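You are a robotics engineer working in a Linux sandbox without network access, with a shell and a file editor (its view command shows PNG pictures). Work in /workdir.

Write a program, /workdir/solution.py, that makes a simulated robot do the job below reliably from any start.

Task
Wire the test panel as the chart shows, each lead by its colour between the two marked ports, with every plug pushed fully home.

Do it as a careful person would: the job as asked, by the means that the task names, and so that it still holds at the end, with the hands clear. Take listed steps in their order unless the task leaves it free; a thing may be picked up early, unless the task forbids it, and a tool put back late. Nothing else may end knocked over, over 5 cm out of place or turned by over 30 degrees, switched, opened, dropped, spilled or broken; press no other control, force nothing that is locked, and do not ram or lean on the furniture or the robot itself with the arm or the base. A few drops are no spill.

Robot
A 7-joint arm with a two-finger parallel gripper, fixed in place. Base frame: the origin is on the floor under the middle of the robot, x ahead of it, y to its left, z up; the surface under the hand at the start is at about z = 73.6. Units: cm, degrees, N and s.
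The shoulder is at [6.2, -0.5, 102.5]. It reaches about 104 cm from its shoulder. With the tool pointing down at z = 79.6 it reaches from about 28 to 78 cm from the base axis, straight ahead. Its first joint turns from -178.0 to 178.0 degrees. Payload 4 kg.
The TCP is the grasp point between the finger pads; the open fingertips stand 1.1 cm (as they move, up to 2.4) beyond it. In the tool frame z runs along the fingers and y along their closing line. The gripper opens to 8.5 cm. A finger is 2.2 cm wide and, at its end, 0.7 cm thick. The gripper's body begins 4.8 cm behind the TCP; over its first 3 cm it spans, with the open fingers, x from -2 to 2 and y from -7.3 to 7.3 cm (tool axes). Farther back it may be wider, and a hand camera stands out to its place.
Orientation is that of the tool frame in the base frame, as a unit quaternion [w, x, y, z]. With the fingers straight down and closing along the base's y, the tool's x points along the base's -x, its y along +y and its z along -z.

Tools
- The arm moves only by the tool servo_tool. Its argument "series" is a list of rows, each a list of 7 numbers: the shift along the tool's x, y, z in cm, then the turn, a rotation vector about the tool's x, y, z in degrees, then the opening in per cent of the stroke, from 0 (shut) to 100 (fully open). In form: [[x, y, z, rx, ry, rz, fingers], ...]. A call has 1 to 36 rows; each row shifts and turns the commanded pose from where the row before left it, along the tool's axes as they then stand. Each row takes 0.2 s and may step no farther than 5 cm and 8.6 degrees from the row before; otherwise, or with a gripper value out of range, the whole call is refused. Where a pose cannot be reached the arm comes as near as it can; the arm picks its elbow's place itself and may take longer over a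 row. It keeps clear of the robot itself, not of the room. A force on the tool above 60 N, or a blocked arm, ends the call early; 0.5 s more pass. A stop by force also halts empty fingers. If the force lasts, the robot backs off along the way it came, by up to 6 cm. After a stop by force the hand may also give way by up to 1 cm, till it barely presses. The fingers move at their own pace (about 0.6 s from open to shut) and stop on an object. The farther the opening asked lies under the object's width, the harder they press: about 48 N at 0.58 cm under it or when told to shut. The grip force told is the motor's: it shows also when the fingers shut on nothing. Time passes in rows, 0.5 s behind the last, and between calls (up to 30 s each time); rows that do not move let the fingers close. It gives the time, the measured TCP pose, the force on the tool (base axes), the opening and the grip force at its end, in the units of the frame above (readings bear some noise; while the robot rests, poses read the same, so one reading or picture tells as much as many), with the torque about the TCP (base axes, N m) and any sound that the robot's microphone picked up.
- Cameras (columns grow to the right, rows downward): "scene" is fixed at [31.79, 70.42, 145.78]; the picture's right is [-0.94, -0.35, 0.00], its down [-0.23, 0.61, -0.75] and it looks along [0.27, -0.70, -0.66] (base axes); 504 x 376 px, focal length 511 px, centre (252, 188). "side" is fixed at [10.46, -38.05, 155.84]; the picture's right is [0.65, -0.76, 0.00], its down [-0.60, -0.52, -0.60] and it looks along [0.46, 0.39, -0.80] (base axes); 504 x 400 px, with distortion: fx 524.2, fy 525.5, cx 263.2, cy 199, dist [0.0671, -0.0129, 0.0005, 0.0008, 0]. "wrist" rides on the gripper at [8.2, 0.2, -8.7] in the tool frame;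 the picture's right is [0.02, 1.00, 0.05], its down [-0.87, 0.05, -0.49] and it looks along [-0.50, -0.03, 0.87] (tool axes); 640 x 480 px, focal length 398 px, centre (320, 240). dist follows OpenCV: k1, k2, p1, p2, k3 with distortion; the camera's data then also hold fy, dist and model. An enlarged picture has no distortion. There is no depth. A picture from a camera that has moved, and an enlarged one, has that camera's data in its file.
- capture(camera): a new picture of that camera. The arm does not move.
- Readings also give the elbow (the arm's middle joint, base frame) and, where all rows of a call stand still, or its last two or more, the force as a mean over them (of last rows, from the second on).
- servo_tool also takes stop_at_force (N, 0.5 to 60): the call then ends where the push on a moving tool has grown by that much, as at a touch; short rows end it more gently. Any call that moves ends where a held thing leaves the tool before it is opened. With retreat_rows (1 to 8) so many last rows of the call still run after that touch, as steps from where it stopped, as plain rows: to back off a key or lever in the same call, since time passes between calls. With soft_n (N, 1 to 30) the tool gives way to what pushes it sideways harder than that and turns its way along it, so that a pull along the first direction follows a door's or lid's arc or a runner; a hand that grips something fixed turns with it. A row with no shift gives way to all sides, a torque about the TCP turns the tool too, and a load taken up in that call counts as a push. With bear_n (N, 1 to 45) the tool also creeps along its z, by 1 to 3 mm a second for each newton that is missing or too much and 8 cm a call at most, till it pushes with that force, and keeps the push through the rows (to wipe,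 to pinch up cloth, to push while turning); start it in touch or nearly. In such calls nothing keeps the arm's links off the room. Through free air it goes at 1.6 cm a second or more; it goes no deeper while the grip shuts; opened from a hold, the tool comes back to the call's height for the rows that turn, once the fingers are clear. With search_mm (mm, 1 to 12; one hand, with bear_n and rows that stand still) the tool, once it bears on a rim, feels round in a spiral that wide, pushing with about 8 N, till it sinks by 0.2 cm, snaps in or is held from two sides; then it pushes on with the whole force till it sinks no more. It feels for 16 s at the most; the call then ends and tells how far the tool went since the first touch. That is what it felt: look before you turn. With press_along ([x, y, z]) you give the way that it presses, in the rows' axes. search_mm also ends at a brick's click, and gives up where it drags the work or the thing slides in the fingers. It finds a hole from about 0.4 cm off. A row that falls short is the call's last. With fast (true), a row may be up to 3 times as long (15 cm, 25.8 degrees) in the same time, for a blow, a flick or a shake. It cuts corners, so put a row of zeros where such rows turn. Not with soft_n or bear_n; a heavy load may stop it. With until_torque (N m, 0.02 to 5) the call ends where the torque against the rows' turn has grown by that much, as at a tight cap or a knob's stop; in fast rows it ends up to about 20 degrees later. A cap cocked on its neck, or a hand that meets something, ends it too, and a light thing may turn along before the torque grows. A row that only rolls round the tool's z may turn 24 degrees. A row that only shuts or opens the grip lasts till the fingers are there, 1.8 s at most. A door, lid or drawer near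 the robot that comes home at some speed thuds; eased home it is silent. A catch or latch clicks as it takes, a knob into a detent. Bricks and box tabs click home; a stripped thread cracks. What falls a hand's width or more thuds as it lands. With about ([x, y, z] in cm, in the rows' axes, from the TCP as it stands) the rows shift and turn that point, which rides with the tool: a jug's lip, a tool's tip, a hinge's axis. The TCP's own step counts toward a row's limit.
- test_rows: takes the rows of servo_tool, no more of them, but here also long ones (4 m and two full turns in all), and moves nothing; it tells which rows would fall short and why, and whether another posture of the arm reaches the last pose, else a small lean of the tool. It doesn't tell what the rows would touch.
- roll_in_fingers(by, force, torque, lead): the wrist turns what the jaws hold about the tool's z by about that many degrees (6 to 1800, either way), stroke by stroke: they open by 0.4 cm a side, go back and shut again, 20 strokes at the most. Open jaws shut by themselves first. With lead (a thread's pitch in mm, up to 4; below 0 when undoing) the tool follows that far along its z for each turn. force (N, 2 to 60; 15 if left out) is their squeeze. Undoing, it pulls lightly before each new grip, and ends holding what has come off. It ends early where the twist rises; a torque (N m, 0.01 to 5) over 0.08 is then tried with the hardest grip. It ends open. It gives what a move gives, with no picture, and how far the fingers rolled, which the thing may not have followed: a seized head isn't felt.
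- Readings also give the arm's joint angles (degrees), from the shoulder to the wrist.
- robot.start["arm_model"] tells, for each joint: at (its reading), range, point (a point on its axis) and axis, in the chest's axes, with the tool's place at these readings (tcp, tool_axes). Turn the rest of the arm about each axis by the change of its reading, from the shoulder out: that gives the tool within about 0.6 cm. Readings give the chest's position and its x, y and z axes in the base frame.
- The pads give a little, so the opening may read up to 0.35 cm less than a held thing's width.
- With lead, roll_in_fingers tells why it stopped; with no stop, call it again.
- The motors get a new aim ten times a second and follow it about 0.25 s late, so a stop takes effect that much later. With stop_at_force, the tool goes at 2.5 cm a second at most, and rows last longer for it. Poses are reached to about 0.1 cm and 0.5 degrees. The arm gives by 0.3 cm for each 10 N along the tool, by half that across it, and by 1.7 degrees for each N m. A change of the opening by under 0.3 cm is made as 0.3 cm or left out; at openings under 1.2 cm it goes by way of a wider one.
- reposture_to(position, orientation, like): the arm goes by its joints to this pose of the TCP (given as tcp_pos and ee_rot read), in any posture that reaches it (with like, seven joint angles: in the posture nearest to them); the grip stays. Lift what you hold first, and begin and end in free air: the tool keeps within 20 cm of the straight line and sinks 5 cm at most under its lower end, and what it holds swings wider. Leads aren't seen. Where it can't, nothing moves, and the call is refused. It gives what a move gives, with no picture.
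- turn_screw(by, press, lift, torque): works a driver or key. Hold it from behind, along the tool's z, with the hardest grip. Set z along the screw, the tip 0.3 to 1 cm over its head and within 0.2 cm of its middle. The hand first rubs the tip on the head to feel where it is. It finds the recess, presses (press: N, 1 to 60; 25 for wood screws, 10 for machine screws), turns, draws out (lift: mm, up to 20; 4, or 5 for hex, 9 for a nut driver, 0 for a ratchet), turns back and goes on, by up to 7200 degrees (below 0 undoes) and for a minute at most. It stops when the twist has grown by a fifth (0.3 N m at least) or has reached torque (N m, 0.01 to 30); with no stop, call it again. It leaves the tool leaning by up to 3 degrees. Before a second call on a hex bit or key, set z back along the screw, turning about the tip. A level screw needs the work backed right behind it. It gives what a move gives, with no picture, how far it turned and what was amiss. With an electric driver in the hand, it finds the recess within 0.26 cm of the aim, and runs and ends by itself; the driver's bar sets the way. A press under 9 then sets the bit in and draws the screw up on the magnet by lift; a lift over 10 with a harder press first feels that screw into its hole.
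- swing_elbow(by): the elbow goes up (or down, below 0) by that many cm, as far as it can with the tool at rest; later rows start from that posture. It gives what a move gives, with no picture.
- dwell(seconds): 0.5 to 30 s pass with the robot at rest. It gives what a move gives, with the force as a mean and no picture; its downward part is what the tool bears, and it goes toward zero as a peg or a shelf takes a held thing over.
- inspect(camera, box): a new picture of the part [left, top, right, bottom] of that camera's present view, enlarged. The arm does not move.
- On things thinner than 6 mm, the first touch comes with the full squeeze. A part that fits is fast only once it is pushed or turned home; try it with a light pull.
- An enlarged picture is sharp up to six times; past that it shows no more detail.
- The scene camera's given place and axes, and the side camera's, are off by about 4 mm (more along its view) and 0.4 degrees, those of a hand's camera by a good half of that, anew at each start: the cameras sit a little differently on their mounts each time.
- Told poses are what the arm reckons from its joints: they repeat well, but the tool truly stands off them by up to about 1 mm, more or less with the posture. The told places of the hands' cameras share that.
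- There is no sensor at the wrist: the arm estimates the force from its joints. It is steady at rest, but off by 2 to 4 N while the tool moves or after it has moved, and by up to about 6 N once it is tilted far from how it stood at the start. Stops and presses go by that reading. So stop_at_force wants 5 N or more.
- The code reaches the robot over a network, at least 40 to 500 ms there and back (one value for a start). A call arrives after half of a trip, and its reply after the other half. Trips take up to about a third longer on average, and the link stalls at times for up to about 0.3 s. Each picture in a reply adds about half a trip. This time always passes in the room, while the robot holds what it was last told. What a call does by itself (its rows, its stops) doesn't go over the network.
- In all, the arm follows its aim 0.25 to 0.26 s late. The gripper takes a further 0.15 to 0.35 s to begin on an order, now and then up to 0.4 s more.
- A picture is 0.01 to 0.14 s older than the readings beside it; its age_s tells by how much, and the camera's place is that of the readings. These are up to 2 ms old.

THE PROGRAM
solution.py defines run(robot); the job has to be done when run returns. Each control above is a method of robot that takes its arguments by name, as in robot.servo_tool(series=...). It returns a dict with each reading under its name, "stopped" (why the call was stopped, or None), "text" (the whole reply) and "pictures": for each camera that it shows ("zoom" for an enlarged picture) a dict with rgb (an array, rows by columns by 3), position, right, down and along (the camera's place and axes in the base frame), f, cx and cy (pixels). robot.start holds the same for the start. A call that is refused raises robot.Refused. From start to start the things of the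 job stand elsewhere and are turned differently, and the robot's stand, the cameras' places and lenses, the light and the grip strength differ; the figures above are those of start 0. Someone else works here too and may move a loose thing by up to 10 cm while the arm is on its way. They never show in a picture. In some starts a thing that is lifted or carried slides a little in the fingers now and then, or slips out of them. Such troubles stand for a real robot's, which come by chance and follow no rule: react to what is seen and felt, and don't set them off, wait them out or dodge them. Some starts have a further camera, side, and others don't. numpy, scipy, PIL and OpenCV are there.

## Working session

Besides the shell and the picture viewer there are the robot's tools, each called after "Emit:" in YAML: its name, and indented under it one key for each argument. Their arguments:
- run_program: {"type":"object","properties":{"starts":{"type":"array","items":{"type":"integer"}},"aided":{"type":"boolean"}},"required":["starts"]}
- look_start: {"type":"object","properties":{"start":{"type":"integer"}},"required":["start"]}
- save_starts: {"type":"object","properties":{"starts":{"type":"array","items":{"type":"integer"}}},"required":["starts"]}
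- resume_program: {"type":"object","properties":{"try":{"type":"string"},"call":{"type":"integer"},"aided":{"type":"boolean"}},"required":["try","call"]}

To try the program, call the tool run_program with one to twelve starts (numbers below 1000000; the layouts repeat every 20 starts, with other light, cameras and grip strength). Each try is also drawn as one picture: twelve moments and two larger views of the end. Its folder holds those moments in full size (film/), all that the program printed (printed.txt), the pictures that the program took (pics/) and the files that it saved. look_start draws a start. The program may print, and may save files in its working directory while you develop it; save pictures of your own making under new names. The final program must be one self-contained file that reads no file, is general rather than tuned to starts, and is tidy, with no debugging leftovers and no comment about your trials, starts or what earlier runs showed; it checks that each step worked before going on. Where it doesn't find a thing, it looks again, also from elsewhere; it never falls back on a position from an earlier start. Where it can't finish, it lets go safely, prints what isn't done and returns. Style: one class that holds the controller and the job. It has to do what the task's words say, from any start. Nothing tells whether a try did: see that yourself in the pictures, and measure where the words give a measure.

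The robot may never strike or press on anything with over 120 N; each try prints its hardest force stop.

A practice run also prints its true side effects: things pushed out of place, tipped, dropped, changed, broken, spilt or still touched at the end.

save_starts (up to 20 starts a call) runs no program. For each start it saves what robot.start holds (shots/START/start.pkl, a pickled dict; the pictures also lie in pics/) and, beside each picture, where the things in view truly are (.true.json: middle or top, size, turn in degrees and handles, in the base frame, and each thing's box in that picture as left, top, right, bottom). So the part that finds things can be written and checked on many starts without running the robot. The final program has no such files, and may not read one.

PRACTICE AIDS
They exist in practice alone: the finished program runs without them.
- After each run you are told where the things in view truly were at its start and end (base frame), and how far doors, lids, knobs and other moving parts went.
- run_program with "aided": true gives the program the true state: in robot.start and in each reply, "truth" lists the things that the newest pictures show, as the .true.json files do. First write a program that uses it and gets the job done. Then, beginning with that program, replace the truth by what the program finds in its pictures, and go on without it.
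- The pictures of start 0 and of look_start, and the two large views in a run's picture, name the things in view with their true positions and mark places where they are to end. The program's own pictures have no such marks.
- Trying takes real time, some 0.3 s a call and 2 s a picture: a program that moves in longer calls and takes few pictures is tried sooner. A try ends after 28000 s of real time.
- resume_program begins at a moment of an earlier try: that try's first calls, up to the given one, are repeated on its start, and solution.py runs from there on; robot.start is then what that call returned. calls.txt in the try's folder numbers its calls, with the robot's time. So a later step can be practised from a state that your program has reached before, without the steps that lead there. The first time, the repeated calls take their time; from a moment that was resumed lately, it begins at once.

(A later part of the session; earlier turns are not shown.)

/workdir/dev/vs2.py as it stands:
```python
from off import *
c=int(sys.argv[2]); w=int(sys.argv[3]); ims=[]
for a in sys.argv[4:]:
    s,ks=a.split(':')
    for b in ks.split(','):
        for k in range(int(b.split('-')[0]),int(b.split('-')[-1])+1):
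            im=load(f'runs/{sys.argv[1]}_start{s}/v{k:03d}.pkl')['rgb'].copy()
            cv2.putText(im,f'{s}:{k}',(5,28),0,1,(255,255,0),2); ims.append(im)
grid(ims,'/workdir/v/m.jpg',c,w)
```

View /workdir/runs/027_start115/film.png

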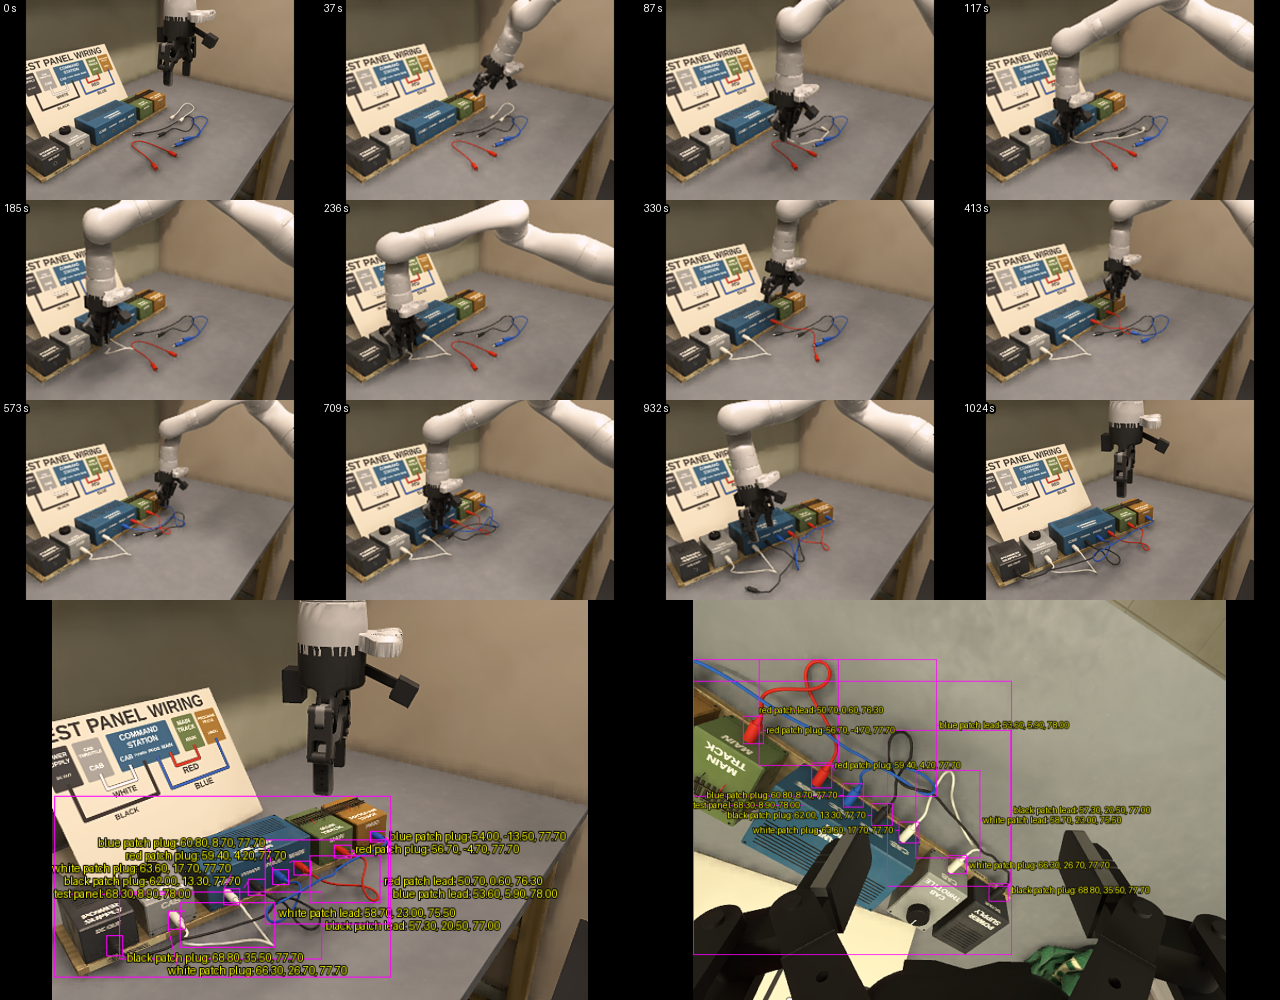

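```bash
cd /workdir && for r in 8 9 10; do ./rd 027_start115 $r | sed -e 's/ J \[[^]]*\]//' | cut -c1-170 | grep -v "^ view" | tail -n +1; done | head -95; ./py dev/vs2.py 027 4 400 115:55,61,63,64,68,69,70,72
```

```text
=== round 8 [1, 2, 3, 4, 5, 6, 7] call 265
 . t714.1 [52.16 -1.06 100.76] [-3. 0.4 -12.6] F [0.4 -0.5 -0.6] gap 8.53 0.1 
 . t715.8 [58.82 -1.3 100.25] [-3. -0.1 -5.5] F [-1.2 -1. 0.5] gap 8.53 0.1 
 . t718.4 [53.1 17.34 100.74] [-2.7 0. -12.9] F [1.1 -1.8 -0.9] gap 8.53 0.1 
 . t720.2 [59.74 17.09 100.29] [-2.8 -0. -5.3] F [-0.1 0.5 -0.3] gap 8.53 0.0 
 . t724.1 [57.29 5.79 87.14] [94.3 -0.1 -12.4] F [-0.8 0.2 -0.2] gap 8.53 0.0 
 . t725.7 [67.26 6.54 86.97] [94.1 0.3 -11.9] F [0. 0.6 -2.1] gap 8.53 0.0 
examine black [67.872 4.865 74.309 95.985 3.571] 0.7160783821014589 height 0.07342316917777814 None
 . t729.9 [58.2 7.45 92.63] [-2.5 0.1 -11.5] F [0.1 -0.8 -0.5] gap 8.53 0.0 
 . t731.7 [68.23 10.77 88.73] [-3. -0. 11.5] F [0.1 -1.2 1.2] gap 8.53 0.0 
track (0.5,) 5 True [0.047 0.003 0.018] -0.003066286553485842
gap 3 black -0.074 0.97 -0.007535998999230298 None
 . t734.1 [54.04 11.37 104.58] [-2.8 0. -12.5] F [-0.2 -1.5 0.7] gap 8.53 0.0 
DRAW 64
shift [-10. 9.] 9 covered
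 . t738.8 [56.36 -8.31 82.94] [-67.8 -0. -0.3] F [-0.8 -0.2 1.4] gap 1.59 0.1 
 . t741.5 [56.33 -8.36 77.81] [-67.8 0. -0.2] F [0.1 0.3 0.3] gap 1.59 0.0 
 . t743.5 [56.29 -8.42 76.02] [-67.8 0.1 0.2] F [0.7 0.5 1.5] gap 1.59 0.0 
grip {'cost': 0.4692405573426513, 'place': array([56.312, -8.377, 76.067]), 'attitude': array([-67.829, 0. , 0. ]), 'opening': 1.6, 'point': array([56.312, -8.377, 73.787
 . t745.3 [56.3 -8.42 76.04] [-67.8 0.2 0.1] F [1. 0.2 1.5] gap 0.16 64.2 
 . t748.6 [54.48 -6.51 82.12] [-67.8 0.2 0.3] F [-0.5 -0.8 -0.2] gap 0.16 64.0 
 . t753.5 [47.14 0.77 82.04] [-67.8 0.2 0.3] F [1.8 -1.2 -0.5] gap 0.16 63.9 
 . t756.5 [47.07 0.79 76.2 ] [-67.8 0.2 0.3] F [1. -0.7 0.3] gap 0.16 63.6 
 . t758.2 [47.05 0.79 76.2 ] [-67.8 0.1 0.2] F [0.6 -0.8 0.3] gap 2.57 0.0 
 . t759.5 [47.12 0.75 79.29] [-67.8 0.2 0.3] F [-1. -0.7 -0.2] gap 2.57 0.0 
 . t761.0 [45.07 0.76 87.09] [-67.8 0.2 0.3] F [1.2 0.4 -0.5] gap 2.57 0.1 
=== round 9 [1, 2, 3, 4, 5, 6, 7] call 293
=== round 9 [1, 2, 3, 4, 5, 6, 7] call 293
 . t763.7 [52.4 -0.99 100.72] [-2.5 0.1 -13.1] F [0.4 0.7 -0.3] gap 8.53 0.0 
 . t766.1 [63.83 2.35 87.14] [16.1 -0.8 -10.5] F [0.9 -0.3 -0.6] gap 8.53 0.0 
 . t767.7 [66.69 -7.11 87.06] [16.3 -0.3 -9.9] F [0.8 -2.1 0.3] gap 8.53 0.1 
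examine black [66.646 -7.582 74.576 3.84 -15.907] 0.450955776274714 height 0.3230535472421785 None
 . t770.1 [68.18 10.6 88.68] [-2.7 -0.5 12.1] F [-1.3 -0.3 0.5] gap 8.53 0.1 
track (0.5,) 5 True [-0.018 -0.021 -0.005] 0.008858286242169555
gap 3 black -0.061 0.95 -0.013744878683104478 None
 . t772.5 [54.21 11.59 104.71] [-2.7 0.2 -12.6] F [0.4 -0.1 0.8] gap 8.53 0.0 
DRAW 92
shift [-13. -1.] 3 covered
 . t777.2 [62.58 -9.26 83. ] [14.1 -0.2 -0.5] F [0.7 -0.3 1.7] gap 1.59 0.1 
 . t780.1 [62.76 -9.11 77.76] [14.1 0. -0. ] F [-1.6 -0.3 1.5] gap 1.59 0.2 
 . t782.0 [62.79 -9.17 76.08] [14.1 0. -0. ] F [0.5 -0.6 1.6] gap 1.59 0.0 
grip {'cost': 0.40861038431682395, 'place': array([62.75 , -9.172, 76.062]), 'attitude': array([14.18, 0. , 0. ]), 'opening': 1.6, 'point': array([62.75 , -9.172, 73.782]
 . t783.9 [62.76 -9.19 76.05] [14.1 0.1 0.4] F [-0.7 0.4 0.4] gap 0.19 63.9 
 . t787.2 [60.18 -9.21 82.12] [14.1 0.1 0.4] F [0.6 -0.9 -0.9] gap 0.19 63.6 
 . t792.2 [51.01 -8.78 82.13] [13.9 0.3 1.3] F [2.5 1.4 0.5] gap 0.19 63.6 stopped in row 7: the force on the tool changed by as much a 
 . t793.6 [53.93 -8.98 82.08] [14. 0.3 1. ] F [0.2 0.3 0.6] gap 0.19 63.9 
 . t796.0 [50.06 -8.96 82.13] [14.1 0.1 1.2] F [5.7 2.4 0.7] gap 0.19 64.0 
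 . t799.1 [50.04 -9.02 76.48] [14.1 0.2 1.2] F [4.9 3. 1.8] gap 0.19 64.2 
 . t802.0 [50.23 -8.91 76.67] [14.1 0.2 1.3] F [-0.4 -0.6 0.9] gap 2.48 0.1 
 . t803.5 [49.81 -9.12 79.24] [14. -0.1 0.8] F [4.3 1.2 -0.4] gap 2.48 0.0 
 . t805.0 [47.83 -8.82 86.92] [13.7 -0.1 1.1] F [2. -0.1 -1.6] gap 2.48 0.1 
=== round 10 [1, 2, 3, 4, 5, 6, 7] call 315
=== round 10 [1, 2, 3, 4, 5, 6, 7] call 315
 . t807.5 [52.39 -1.11 100.76] [-2.3 -0.1 -13.9] F [-0.5 -0.1 -0.3] gap 8.53 0.1 ['heard: thud']
 . t810.6 [47.22 5.49 87.15] [17. 0.2 -12. ] F [-1.1 -0.7 0. ] gap 8.53 0.1 
 . t813.0 [50.09 -3.88 87.18] [17.2 -0.4 -11.7] F [-1.6 0.4 0.1] gap 8.53 0.1 
examine black [48.975 -4.857 74.328 16.615 -3.873] 0.9996623053396811 height 0.07961739719705341 None
 . t815.9 [47.98 -5.26 83.17] [16.7 0.2 0.5] F [-0.7 -0.6 -0.6] gap 2.32 0.1 
 . t818.7 [47.88 -5.22 77.71] [16.8 0.1 0.4] F [-0.4 -1.5 0.5] gap 2.32 0.0 
 . t821.3 [48.02 -5.06 75.99] [16.8 0.2 1. ] F [-1. 0.7 0.9] gap 2.32 0.1 
grip {'cost': 0.0, 'place': array([47.978, -5.154, 76.074]), 'attitude': array([16.615, 0. , 0.627]), 'opening': 2.332433117410207, 'point': array([47.995, -5.149, 74.397
 . t823.2 [48.02 -5.08 76.02] [16.8 0.2 1. ] F [-0.7 -0.3 1.3] gap 1.32 63.5 
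 . t825.0 [48.06 -5.13 78.54] [16.7 0.2 1. ] F [0.2 0.6 -0.6] gap 1.32 63.4 
 . t828.9 [49.1 -2.76 86.08] [16.8 0.2 1. ] F [-1. -0.2 -0.6] gap 1.32 63.8 
 . t845.2 [62.21 33.61 85.92] [-2.9 5.7 4.9] F [-0.7 -0.6 0.8] gap 1.32 63.7 
 . t847.8 [67.01 33.41 85.98] [-2.9 5.7 4.8] F [-0.9 -0.4 -0.6] gap 1.32 64.0 
 . t850.3 [67.55 33.36 83.24] [-3.1 6.2 4.9] F [0.2 0. 0.3] gap 1.32 63.3 stopped in row 4: the force on the tool changed by as much a 
 . t851.6 [66.86 33.45 85.97] [-3. 6.2 4.9] F [1.7 -0.5 -0.2] gap 1.32 64.1 
 . t853.9 [67.48 33.43 83.24] [-3. 6.2 4.9] F [-1.2 -1.8 0.7] gap 1.32 63.6 stopped in row 3: the force on the tool changed by as much a 
 . t855.2 [66.93 33.36 85.96] [-3. 6.2 4.9] F [0.2 -2.2 -0.7] gap 1.32 63.2 
FAIL 1.32 None
 . t856.5 [65.46 33.41 85.9 ] [-2.9 6.3 4.9] F [-1.4 -2.3 0.2] gap 1.32 63.6 
 . t861.1 [59.97 26.7 81.7 ] [-3. -0.5 -0.1] F [1. 0.1 0.6] gap 1.32 63.4 
 . t864.0 [59.99 26.79 76.37] [-3.1 -0.5 0. ] F [0.2 -1.8 3.3] gap 1.32 63.9 
 . t865.7 [59.98 26.81 76.33] [-3. -0.3 0. ] F [0. 0.1 2.7] gap 2.51 0.1 
 . t867.2 [59.94 26.82 79.32] [-3. -0.3 0. ] F [0.3 0.4 -1.1] gap 2.51 0.0 
 . t868.9 [58.2 25.92 87.03] [-3.1 -0.5 0.1] F [1.1 -0.6 -0.5] gap 2.51 0.1 
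 . t870.4 [69.2 33.92 88.7 ] [-2.7 -0.1 11.4] F [-0.5 -0.5 -1.1] gap 8.53 0.0 
track (0.5,) 0 False [0. 0. 0.] 0.0
track (3.5, 0.5) 0 False [0. 0. 0.] 0.0
 . t873.1 [55.17 8.98 96.89] [-2.6 0.5 25.6] F [-0.7 -1.8 0.4] gap 8.53 0.1 
track (0.5,) 0 False [0. 0. 0.] 0.0
track (3.5, 0.5) 0 False [0. 0. 0.] 0.0
 . t877.0 [26.58 48.38 107.52] [61.1 0.3 11.5] F [0.2 0.2 1.1] gap 8.53 0.1 
 . t879.8 [49.38 24.32 107.65] [26.6 0.4 12.2] F [-1.5 0.4 0.3] gap 8.53 0.0 
 . t882.6 [54.19 -8.38 107.86] [-8.9 0.1 12.3] F [0.8 -1.1 1.7] gap 8.53 0.1 
 . t886.1 [47.49 15.08 96.78] [-14.7 -0.4 24.8] F [-0.5 -0.5 0.1] gap 8.53 0.1 
track (0.5,) 4 True [-0.463 0.038 0.003] -2.508469602527363
 . t887.7 [52.93 11.34 91.83] [-1.7 -0.1 25.2] F [-0.3 -0.3 1.4] gap 8.53 0.0 
track (0.5,) 8 True [0.005 -0.024 0.013] 0.013990858884266544
 . t890.4 [66.97 36.33 88.7 ] [-17.1 -0.2 11.9] F [0.3 -0.1 1.5] gap 8.53 0.0 
gap 0 black 0.706 0.1 0.08090205831312858 None
=== round 11 [1, 2, 3, 4, 5, 6, 7] call 356
```

View /workdir/v/m.jpg

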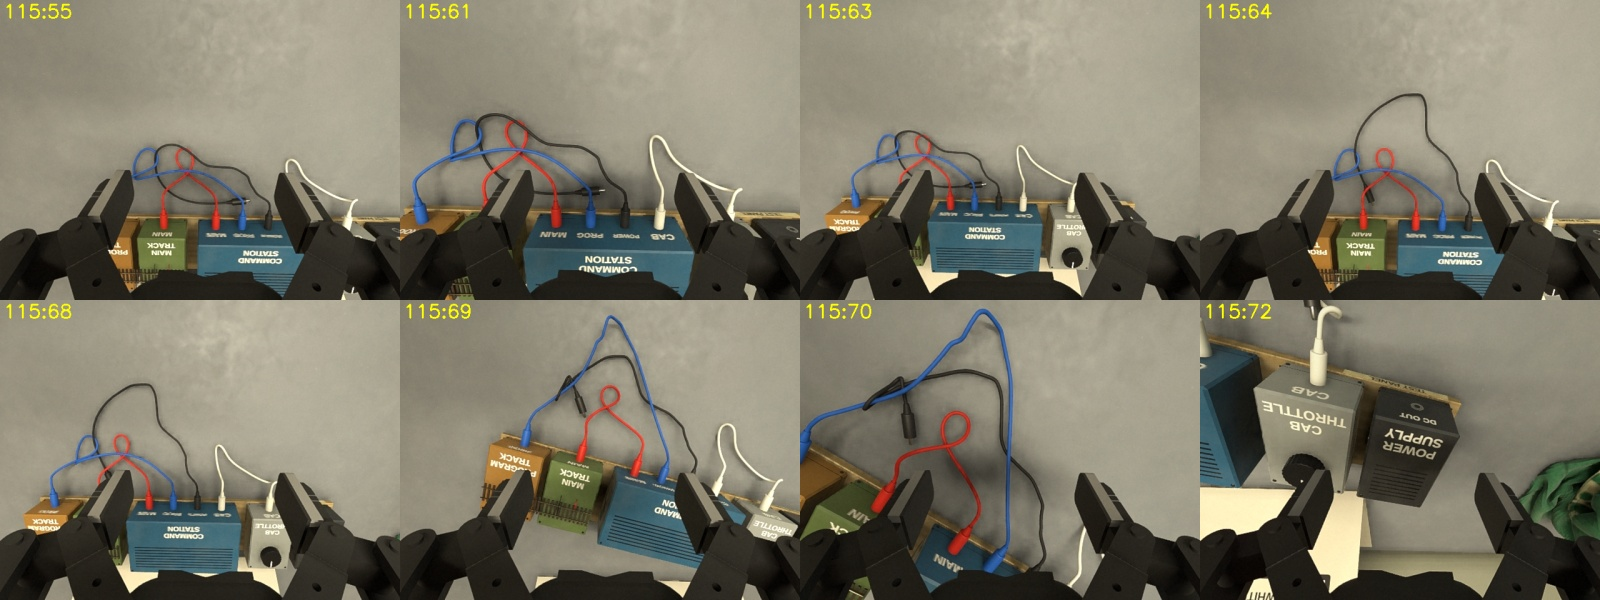

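```bash
cd /workdir && ls . dev && wc -l dev/[a-z]_*.py && cat dev/a_head.py dev/b_arm.py
```

```text
.:
__pycache__
br
br2
dev
mk
mkx
pics
py
rd
runs
shots
solution.py
start0
v

dev:
a_head.py
b_arm.py
base.py
brief.py
c_panel.py
charts.py
clear.py
col.py
dbg.py
e1.py
e2.py
e_plugs.py
ed.py
exams.py
f_grip.py
full.py
g_plugin.py
gv.py
mont.py
mounts.py
off.py
pushes.py
restore.py
t1.py
t2.py
t3.py
tri.py
truth.py
vs.py
vs2.py
x1.py
xbase.py
  150 dev/a_head.py
  138 dev/b_arm.py
  252 dev/c_panel.py
  249 dev/e_plugs.py
  168 dev/f_grip.py
  336 dev/g_plugin.py
 1293 total
"""Wires the test panel: reads the chart, then plugs each lead into its two ports."""
import collections
import itertools

import cv2
import numpy as np
from scipy import ndimage
from scipy.optimize import least_squares
from scipy.spatial.transform import Rotation

UP = np.array([0.0, 0.0, 1.0])
TABLE_Z = 73.8  # only for the first looks; the survey of the panel measures it

# The panel at scale 1, in cm. Its frame: x into the front face, y to the left, z up from the table.
PORT_Y = np.array([25.0, 16.0, 6.9, 2.3, -2.3, -6.9, -16.0, -25.0])
PORT_Z = 4.0
BOXES = {"teal": (-10.0, 10.0, 8.5), "green": (-20.0, -12.0, 7.0), "orange": (-29.0, -21.0, 7.0)}
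LABEL_Z = 6.05
FACE_CELL = 0.04
BOX_HUES = {"teal": (-0.86, 0.51), "green": (-0.36, -0.93), "orange": (0.55, -0.83)}

# A plug at scale 1, along its axis from the middle of its body towards the pin.
BODY_RADIUS = 0.65
BODY_HALF = 1.3
TAIL = -2.3
PIN_LENGTH = {"white": 1.4, "red": 1.4, "black": 0.95, "blue": 1.4}
PIN_RADIUS = {"white": 0.17, "red": 0.17, "black": 0.27, "blue": 0.17}
COLOURS = tuple(PIN_LENGTH)
CONTRAST = {"white": (0.33, 0.34, 0.33), "black": (-0.33, -0.34, -0.33),
            "red": (0.7, -0.5, -0.2), "blue": (-0.6, -0.1, 0.7)}

# The arm, in cm.
HAND_LENGTH = 31.0
NEAR_REACH = 26.0
EASY_REACH = 69.0
FULL_REACH = 72.0
WIDE_OPEN = 8.5
SAFE_HEIGHT = 13.5

TUG = 10.0  # N: a cord that pulls harder than this is caught
HOME_GAP = 0.04  # cm: a plug that stands out farther is not home
MAX_ROUNDS = 50
MAX_SETBACKS = 12


def unit(v):
    return v / np.linalg.norm(v, axis=-1, keepdims=True)


def wrap(degrees):
    return (degrees + 180.0) % 360.0 - 180.0


def bearing(v):
    return float(np.degrees(np.arctan2(v[1], v[0])))


def turn(axes, degrees):
    return Rotation.from_euler(axes, degrees, degrees=True).as_matrix()


def tool_axes(attitude):
    """Tool axes for (heading, roll, pitch). At zero the fingers point down, with the camera behind."""
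    heading, roll, pitch = attitude
    return turn("ZXY", [heading, roll, -pitch]) @ np.diag([-1.0, 1.0, -1.0])


def finger_reach(gap):
    """How far the fingertips stand beyond the TCP at that opening."""
    return float(np.interp(gap, [0.0, 1.3, 2.8, 4.0, 6.0, 8.5], [2.43, 2.4, 2.31, 2.18, 1.83, 1.1]))


def plug_axis(pose):
    heading, rise = np.radians(pose[3:5])
    return np.array([np.cos(heading) * np.cos(rise), np.sin(heading) * np.cos(rise), np.sin(rise)])


def same_plug(pose, other):
    along, across, _ = np.abs((other[:3] - pose[:3]) @ turn("z", pose[3]))
    return along < 2.2 and across < 1.0


def project(view, points):
    """Pixels (centres at whole numbers) of points in the base frame."""
    local = (np.asarray(points) - view["eye"]) @ view["axes"]
    return local[..., :2] / np.maximum(local[..., 2:], 1e-3) * view["f"] + view["centre"]


def rays(view, pixels):
    flat = (np.asarray(pixels, float) - view["centre"]) / view["f"]
    return unit(np.concatenate([flat, np.ones_like(flat[..., :1])], -1) @ view["axes"].T)


def on_plane(view, pixels, point, normal):
    ray = rays(view, pixels)
    return view["eye"] + ray * (((point - view["eye"]) @ normal) / (ray @ normal))[..., None]


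def sample(image, pixels, outside=0.0):
    """The image's values at an array of pixels of any shape."""
    flat = np.asarray(pixels, np.float32).reshape(-1, 2)
    count = len(flat)
    flat = np.pad(flat, ((0, -count % 1024), (0, 0))).reshape(-1, 1024, 2)
    values = cv2.remap(image, flat, None, cv2.INTER_LINEAR, borderValue=(outside,) * 4)
    return values.reshape((-1,) + image.shape[2:])[:count].reshape(np.shape(pixels)[:-1] + image.shape[2:])


def ramp(x, low, high):
    return np.clip((x - low) / (high - low), 0.0, 1.0)


def disc(radius):
    return cv2.getStructuringElement(cv2.MORPH_ELLIPSE, (2 * round(radius) + 1,) * 2)


def log_colour(rgb, blur):
    """Logarithms of the colours, relative to the picture's prevailing colour."""
    logs = np.log(cv2.GaussianBlur(rgb.astype(np.float32), (0, 0), blur) + 8.0)
    return logs - np.median(logs[::4, ::4].reshape(-1, 3), axis=0)


def peaks(score, floor, spacing):
    """Indices of the local maxima above the floor, best first."""
    found = np.argwhere((score >= ndimage.maximum_filter(score, spacing)) & (score > floor))
    return found[np.argsort(-score[tuple(found.T)])]


class PanelWiring:
    """The arm's controller and the wiring job."""

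    def __init__(self, robot):
        self.robot = robot
        self.snapped = False
        self.read(robot.start)
        self.opening = WIDE_OPEN
        self.mount_error = np.zeros(6)
        self.origin = np.array([0.0, 0.0, TABLE_Z])
        self.heading = bearing(self.tcp)
        self.scale = 1.02
        self.lens = self.make_view(robot.start["pictures"]["wrist"])
        self.camera_place = (self.lens["eye"] - self.tcp) @ self.axes
        self.camera_axes = self.axes.T @ self.lens["axes"]
        self.shoulder = np.add(robot.start["chest position"], robot.start["arm_model"]["point"][0]) * [1, 1, 0]
        self.shoulder[2] = robot.start["chest position"][2]
        self.labels = {}
        self.wiring = []
        self.plugged = {}  # how far the plug stands out, for each port that has one
        self.failed_grips = []
        self.shifts = collections.Counter()
        self.setbacks = collections.Counter()

    # ------------------------------------------------------------------ the arm

    def read(self, reply):
        self.tcp = np.array(reply["tcp_pos"], float)
        self.axes = Rotation.from_quat(np.roll(reply["ee_rot"], -1)).as_matrix()
        self.force = np.array(reply["contact_force"], float)
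        self.gap = reply["finger_gap"]
        self.joints = np.array(reply["joint angles"], float)
        self.stopped = reply["stopped"]
        self.snapped |= "snap" in str(reply.get("heard"))
        angles = Rotation.from_matrix(self.axes @ np.diag([-1.0, 1.0, -1.0])).as_euler("ZXY", degrees=True)
        wound = bearing(self.tcp) + 1.1 * (self.joints[6] + 35.0)
        self.attitude = np.array([wound + wrap(angles[0] - wound), angles[1], -angles[2]])

    def servo(self, rows, **options):
        """Runs rows of shifts and turns; False if the robot stopped them."""
        rows = np.diff(np.cumsum(rows, axis=0).round(2), axis=0, prepend=0.0)  # the robot takes steps of 0.01
        series = [[*map(float, row), float(np.clip(self.opening / 0.085, 0, 100))] for row in rows]
        for first in range(0, len(series), 36):
            self.read(self.robot.servo_tool(series=series[first:first + 36], **options))
            if self.stopped:
                return False
        return True

    def rows_through(self, waypoints, step):
        rows, place, attitude = [], self.tcp, self.attitude
        for goal, goal_attitude in waypoints:
            shift, change = goal - place, np.asarray(goal_attitude, float) - attitude
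            count = int(max(np.linalg.norm(shift) / step, np.abs(change).sum() / 8.0)) + 1
            for index in range(count):
                before, after = (tool_axes(attitude + change * (index + k) / count) for k in (0, 1))
                spin = Rotation.from_matrix(before.T @ after).as_rotvec(degrees=True)
                rows.append([*(shift / count @ before), *spin])
            place, attitude = goal, attitude + change
        return rows

    def move(self, place, attitude=None, via=(), step=4.0, **options):
        goal = (np.asarray(place, float), self.attitude if attitude is None else attitude)
        return self.servo(self.rows_through([*via, goal], step), **options)

    def settle(self, place, attitude, within):
        """Takes out what a move has left over."""
        for _ in range(3):
            if np.abs(place - self.tcp).max() < within:
                break
            self.move(self.tcp + 0.8 * (place - self.tcp), attitude)

    def travel(self, place, attitude):
        """Moves the empty hand, first rising clear of the panel and the leads."""
        rise = self.origin[2] + SAFE_HEIGHT - self.tcp[2]
        if rise > 1.5:
            self.move(self.tcp + UP * rise)
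        if not self.well_postured():
            print('POSTURE')  # DBG
            self.take_posture()
        return self.move(place, attitude)

    def reach(self, place, attitude):
        """The distance from the shoulder to the wrist for that pose."""
        return np.linalg.norm(place - HAND_LENGTH * tool_axes(attitude)[:, 2] - self.shoulder)

    def wrist_heading(self, heading, place):
        """The heading, unwound into the range that the wrist can turn through at that place."""
        middle = bearing(place - self.shoulder) + 30.0
        return middle + wrap(heading - middle)

    def set_fingers(self, opening):
        self.opening = opening
        return self.servo(np.zeros((3, 6)))

    def take_posture(self):
        """Draws the hand back, with the elbow to the right and the wrist so that it can turn a plug either way."""
        azimuth = bearing(self.tcp)
        like = [azimuth - 30.0, 25.0, -45.0, 88.0, -160.0, -78.0, -25.0]
        for pitch, height in ((0, 30), (45, 40), (45, 40), (25, 36), (60, 48), (60, 48), (0, 38), (0, 30)):
            place = turn("z", azimuth) @ [48.0 + pitch / 4, 0.0, self.origin[2] + height]
            quaternion = np.roll(Rotation.from_matrix(tool_axes((azimuth, 0.0, pitch))).as_quat(), 1)
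            try:
                self.read(self.robot.reposture_to(position=place.tolist(), orientation=quaternion.tolist(), like=like))
            except self.robot.Refused:
                print('REFUSED', pitch)  # DBG
                self.move(place, (self.attitude[0] + wrap(azimuth - self.attitude[0]), 0.0, pitch))
            if self.well_postured():
                return

    def well_postured(self):
        return -85.0 < self.joints[2] < -10.0 and self.joints[4] < 0.0 and self.joints[5] < 0.0

    # ------------------------------------------------------------------ the cameras

    def make_view(self, picture, on_hand=True):
        view = {"rgb": np.asarray(picture["rgb"]), "f": picture["f"],
                "centre": np.array([picture["cx"], picture["cy"]]) - 0.5,
                "eye": np.array(picture["position"], float),
                "axes": np.column_stack([picture[key] for key in ("right", "down", "along")])}
        if on_hand:
            view.update(told=(view["eye"], view["axes"]), tcp=self.tcp, tool=self.axes, gap=self.gap)
            view = self.corrected(view, self.mount_error)
        return view

    @staticmethod
    def corrected(view, error):
        """The view with the hand camera shifted and turned on its bracket."""
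        eye, axes = view["told"]
        twist = Rotation.from_rotvec(view["tool"] @ error[3:], degrees=True).as_matrix()
        return dict(view, eye=eye + view["tool"] @ error[:3], axes=twist @ axes)

    def look(self):
        return self.make_view(self.robot.capture(camera="wrist")["pictures"]["wrist"])

    def viewpoint(self, target, attitude, distance):
        """A pose from which the camera sees the target a little off the fingers, leaning where it has to."""
        aim = self.camera_place + distance * self.camera_axes @ unit(np.array([0.0, -0.1, 1.0]))
        outward = np.radians(bearing(target - self.shoulder) - attitude[0])
        for lean in sorted(range(-30, 50, 2), key=abs):
            leant = np.add(attitude, [0.0, lean * np.sin(outward), lean * np.cos(outward)])
            place = target - tool_axes(leant) @ aim
            place[2] = max(place[2], self.origin[2] + SAFE_HEIGHT + 4.0 * abs(np.sin(np.radians(leant[1]))))
            if NEAR_REACH + 3.0 < self.reach(place, leant) < EASY_REACH:
                break
        return place, leant

    def look_at(self, target, attitude, distance):
        self.travel(*self.viewpoint(target, attitude, distance))
        return self.look()

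    def enlarge(self, target, width):
        """An enlarged picture of what the hand camera sees round the target, that many cm wide."""
        view = dict(self.lens, eye=self.tcp + self.axes @ self.camera_place, axes=self.axes @ self.camera_axes)
        return self.zoom(project(view, target), width * view["f"] / np.linalg.norm(target - view["eye"]))

    def zoom(self, pixel, width):
        size = np.array(self.lens["rgb"].shape[1::-1])
        half = 0.5 * size * np.clip(width / size[0], 0.2, 1.0)
        middle = np.clip(pixel, half, size - half)
        box = [int(round(edge)) for edge in (*(middle - half), *(middle + half))]
        return self.make_view(self.robot.inspect(camera="wrist", box=box)["pictures"]["zoom"])
```

```bash
cd /workdir && cat dev/f_grip.py
```

```text
    # ------------------------------------------------------------------ taking a plug

    def hand_fits(self, place, attitude, opening, margin=0.35):
        """Whether the arm reaches that pose with the gripper and its camera clear of the panel."""
        tip, half = finger_reach(opening), opening / 2
        section = np.array([(1.1, half + 0.7, tip), (1.1, half + 1.4, 1.0), (1.9, half + 3.2, -2.4), (2.0, 6.6, -6.2)])
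        edge = np.concatenate([np.linspace(low, high, 6) for low, high in zip(section, section[1:])])
        camera = self.camera_place + list(itertools.product((-2.5, 2.5), (-2.5, 2.5), (2.0,)))
        hull = np.concatenate([edge * [end, side, 1] for end in (-1, 1) for side in (-1, 1)] + [camera])
        x, y, z = self.to_panel(place + hull @ tool_axes(attitude).T).T
        top = np.where((np.abs(y) < 10.5) | (x > 3.5), 8.6, 7.1) + margin
        touches = (x + margin > np.where(z < 2.0, -0.25, 0.0)) & (x < 12.5) & (np.abs(y) < 30.5) & (z < top)
        return not touches.any() and NEAR_REACH < self.reach(place, attitude) < FULL_REACH

    def plan_grips(self, table, things, point, heading, rise, radius, cost):
        """Ways to set the fingers down either side of a round thing, each with a cost for what is in their way."""
        axes = turn("z", heading)
        across = np.arange(0.0, 2.2, 0.06)
        grid = np.stack(np.meshgrid(np.arange(-1.2, 1.21, 0.06), radius + across, [0.0]), -1)[:, :, 0]
        plays, costs = [], []
        for side in (1, -1):
            area = sample(things, self.map_cells(table, point + grid * [1, side, 1] @ axes.T), 0.15).sum(1) * 0.06 ** 2
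            options = {play: bias + 2.0 * area[np.abs(across - play - 0.35) < 0.45].sum()
                       + area[across < play - 0.1].sum() for play, bias in ((0.5, 0.0), (0.25, 0.08), (1.0, 0.05))}
            plays.append(min(options, key=options.get))
            costs.append(min(options.values()))
        attitude = np.array([self.wrist_heading(heading, point), 0.0, np.clip(rise, -20.0, 20.0)])
        lowest = self.origin[2] + 0.08 + 1.1 * abs(np.sin(np.radians(attitude[2])))
        depth = np.clip(point[2] - lowest, 0.1, 0.8)
        place = point + axes[:, 1] * (plays[0] - plays[1]) / 2 - tool_axes(attitude)[:, 2] * (2.4 - depth)
        opening = 2 * radius + sum(plays)
        cost += sum(costs) + 0.7 * sum(np.linalg.norm(point - failed) < near for failed, near in self.failed_grips)
        grip = {"place": place, "attitude": attitude, "opening": opening, "cost": cost, "point": point,
                "width": 2 * radius}
        return [grip] if self.hand_fits(place, attitude, opening) else []

    def plug_grips(self, plug, spots, flip=0.0, lean=0.0):
        """Grips on a plug, at spots given as (distance along it, radius there, cost)."""
        pose, things, burden = plug["pose"], self.clutter(plug["table"], plug), 1.0 * self.covered(plug)
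        return [grip for along, radius, cost in spots for grip in self.plan_grips(
            plug["table"], things, pose[:3] + along * self.scale * plug_axis(pose), pose[3] + flip,
            pose[4] * np.cos(np.radians(flip)) + lean, radius * self.scale, cost + burden)]

    def working_grip(self, plug):
        """The best grip from which the plug can be pushed home with the hand clear of the panel, if there is one."""
        spots = [(along, BODY_RADIUS, cost) for along, cost in ((-1.0, 0.0), (-0.75, 0.08), (-1.25, 0.15))]
        return min(self.plug_grips(plug, spots, lean=4.5), key=lambda grip: grip["cost"], default=None)

    def cord_grips(self, plug):
        """Grips on the cord behind a plug."""
        table, view, grips = plug["table"], plug["table"]["view"], []
        cord = self.trace_cord(table, plug, 18.0)
        cord[:, 2] = table["corner"][2]
        for index in range(2, len(cord) - 2):
            things = self.clutter(table, plug, cord[max(index - 4, 0):index + 5])
            point = on_plane(view, project(view, cord[index, :3]), self.origin + 0.2 * UP, UP)
            cost = 0.2 + 0.02 * index + 0.15 * max(self.shifts[plug["colour"]], 0)
            for flip in (0.0, 180.0):
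                grips += self.plan_grips(table, things, point, cord[index, 3] + flip, 0.0, 0.3, cost)
        return grips

    def carrying_grips(self, plug):
        """Grips anywhere on a plug's body or on its pin, either way round."""
        spots = [(along, BODY_RADIUS, 0.0) for along in (-1.6, -0.8, 0.0, 0.8, 1.6)]
        spots += [(BODY_HALF + beyond / self.scale, 0.25, cost) for beyond, cost in ((1.35, 0.3), (1.7, 0.4))
                  if beyond < PIN_LENGTH[plug["colour"]] + 0.45]
        return self.plug_grips(plug, spots) + self.plug_grips(plug, spots, 180.0)

    def shifting_grip(self, plug):
        """The best grip of any kind to lay the plug somewhere else."""
        return min(self.carrying_grips(plug) + self.cord_grips(plug), default=None,
                   key=lambda grip: grip["cost"] + abs(grip["attitude"][0] - self.attitude[0]) / 2000)

    def close_on(self, grip):
        """Sets the fingers down and shuts them. False, with the hand raised again, if they hold something else."""
        place, attitude = grip["place"], grip["attitude"]
        self.opening = grip["opening"]
        up = turn("ZX", attitude[:2]) @ UP
        if self.move(place + up * 7.0, attitude, via=[(place + up * 9.5, attitude)], step=2.5):
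            if self.move(place + up * 1.7, attitude, stop_at_force=9.0):
                self.settle(place + up * 1.7, attitude, 0.12)
                self.move(place, attitude, step=0.3, stop_at_force=7.0)
        short = self.tcp[2] - place[2]
        print('grip', {'cost': 0, **grip}, 'short', short)  # DBG
        if short < 0.42:
            if self.stopped:
                self.move(self.tcp + 0.08 * UP)
            self.set_fingers(0.0)
            if self.gap > 0.03 and abs(self.gap - grip["width"]) < (0.2 if grip["width"] > 1.0 else 0.6):
                return True
        self.failed_grips.append((grip["point"], 0.7))
        self.let_go(grip["opening"])
        return False

    def pull(self, place, attitude):
        """Moves with a lead in the hand. If its cord catches, gives it slack again and returns False."""
        start = self.tcp
        for _ in range(2):
            if self.move(place, attitude, step=1.5, stop_at_force=TUG):
                return True
            if self.gap < 0.03:
                return False
            self.move(self.tcp + (start - self.tcp) * 3.0 / max(np.linalg.norm(start - self.tcp), 3.0), step=1.0)
        return False

    def let_go(self, opening=2.5):
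        """Opens the fingers a little and draws them back along themselves."""
        self.set_fingers(max(opening, self.gap + 0.4))
        back = -self.axes[:, 2]
        self.move(self.tcp + back * 3.0, step=1.0)
        inward = unit((self.shoulder - self.tcp) * [1, 1, 0])
        rise = max(self.origin[2] + SAFE_HEIGHT - self.tcp[2], 1.0)
        self.move(self.tcp + UP * rise + inward * 2.0, step=2.5)
        self.opening = WIDE_OPEN

    def free_shift(self, plug, grip):
        """A shift to a bare piece of table, across as little as may be, that does not stretch a half-plugged lead."""
        table, place = plug["table"], plug["pose"][:3]
        things = self.clutter(table, plug, self.trace_cord(table, plug, 18.0))
        room = cv2.distanceTransform(np.uint8(things < 0.2), cv2.DIST_L2, 3) * table["cell"]
        room = np.minimum(room, 4.5) * (0.6 + 0.4 * table["seen"])
        shifts = np.array([turn("z", angle)[:, 0] * length for angle in range(0, 360, 15) for length in range(5, 14)])
        spots = place + shifts
        costs = 0.12 * np.linalg.norm(shifts, axis=1) - sample(room, self.map_cells(table, spots))
        costs += 1.0 * (sample(things, self.map_cells(table, np.linspace(place + 0.3 * shifts, spots, 40))) > 0.2).any(0)
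        for ends in (spots, grip["point"] + shifts):
            x = self.to_panel(ends)[:, 0]
            costs += 0.5 * (np.maximum(x + 13.0, 0.0) + np.maximum(-32.0 - x, 0.0))
        costs += [50.0 * (not self.hand_fits(grip["place"] + shift, grip["attitude"], 2.5)) for shift in shifts]
        if np.linalg.norm(grip["point"] - place) > 3.0:  # a cord can only pull
            costs += 6.0 * np.maximum(0.6 - unit(shifts) @ unit(grip["point"] - place), 0.0)
        for index in self.plugged:
            if self.wiring[index] == plug["colour"]:
                anchor = self.from_panel([-5.0, PORT_Y[index], 0.0])
                length = np.ptp(PORT_Y[np.array(self.wiring) == plug["colour"]]) + 9.0
                for end in (place, grip["point"]):
                    allowed = max(np.linalg.norm(end - anchor) - 1.0, length - np.linalg.norm(end - place))
                    costs += 2.0 * np.maximum(np.linalg.norm(end + shifts - anchor, axis=1) - allowed, 0.0)
        return shifts[costs.argmin()]

    def shift_plug(self, plug, grip):
        """Lays a plug that is hard to get at on a bare piece of table."""
        shift = self.free_shift(plug, grip)
        print('shift', (shift @ turn('z', self.heading))[:2].round(), round(np.linalg.norm(grip['point'] - plug['pose'][:3])), 'covered' * self.covered(plug))  # DBG
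        if self.close_on(grip):
            start = self.tcp
            if not all(self.pull(start + share * shift + UP * 6.0, self.attitude) for share in (0.2, 1.0)):
                print('TUG')  # DBG
                self.failed_grips.append((grip["point"], 2.5))
            self.move(self.tcp * [1, 1, 0] + UP * (self.origin[2] + 2.7), stop_at_force=7.0)
            self.let_go()

    def draw_out(self, index):
        """Follows the cord from a port to where it goes out of sight, and draws its hidden end into the open."""
        middle = self.from_panel([-15.0, PORT_Y[index], 0.0])
        view = self.look_at(middle, (self.heading, 0.0, -13.0), 42.0)
        table = self.table_map(view, middle, (30.0, 35.0), 0.08)
        body = on_plane(view, project(view, self.from_panel([-BODY_HALF, PORT_Y[index], PORT_Z])), table["corner"], UP)
        plug = {"pose": np.r_[body, self.heading, 0.0], "colour": self.wiring[index], "table": table}
        cord = self.trace_cord(table, plug, 50.0)
        print('DRAW', len(cord))  # DBG
        if len(cord) > 24:
            heading = cord[-1, 3] + 180.0
            plug["pose"] = np.r_[cord[-1, :3] - TAIL * turn("z", heading)[:, 0], heading, 0.0]
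            grips = self.cord_grips(plug)
            if grips:
                self.shift_plug(plug, min(grips, key=lambda grip: grip["cost"]))
```

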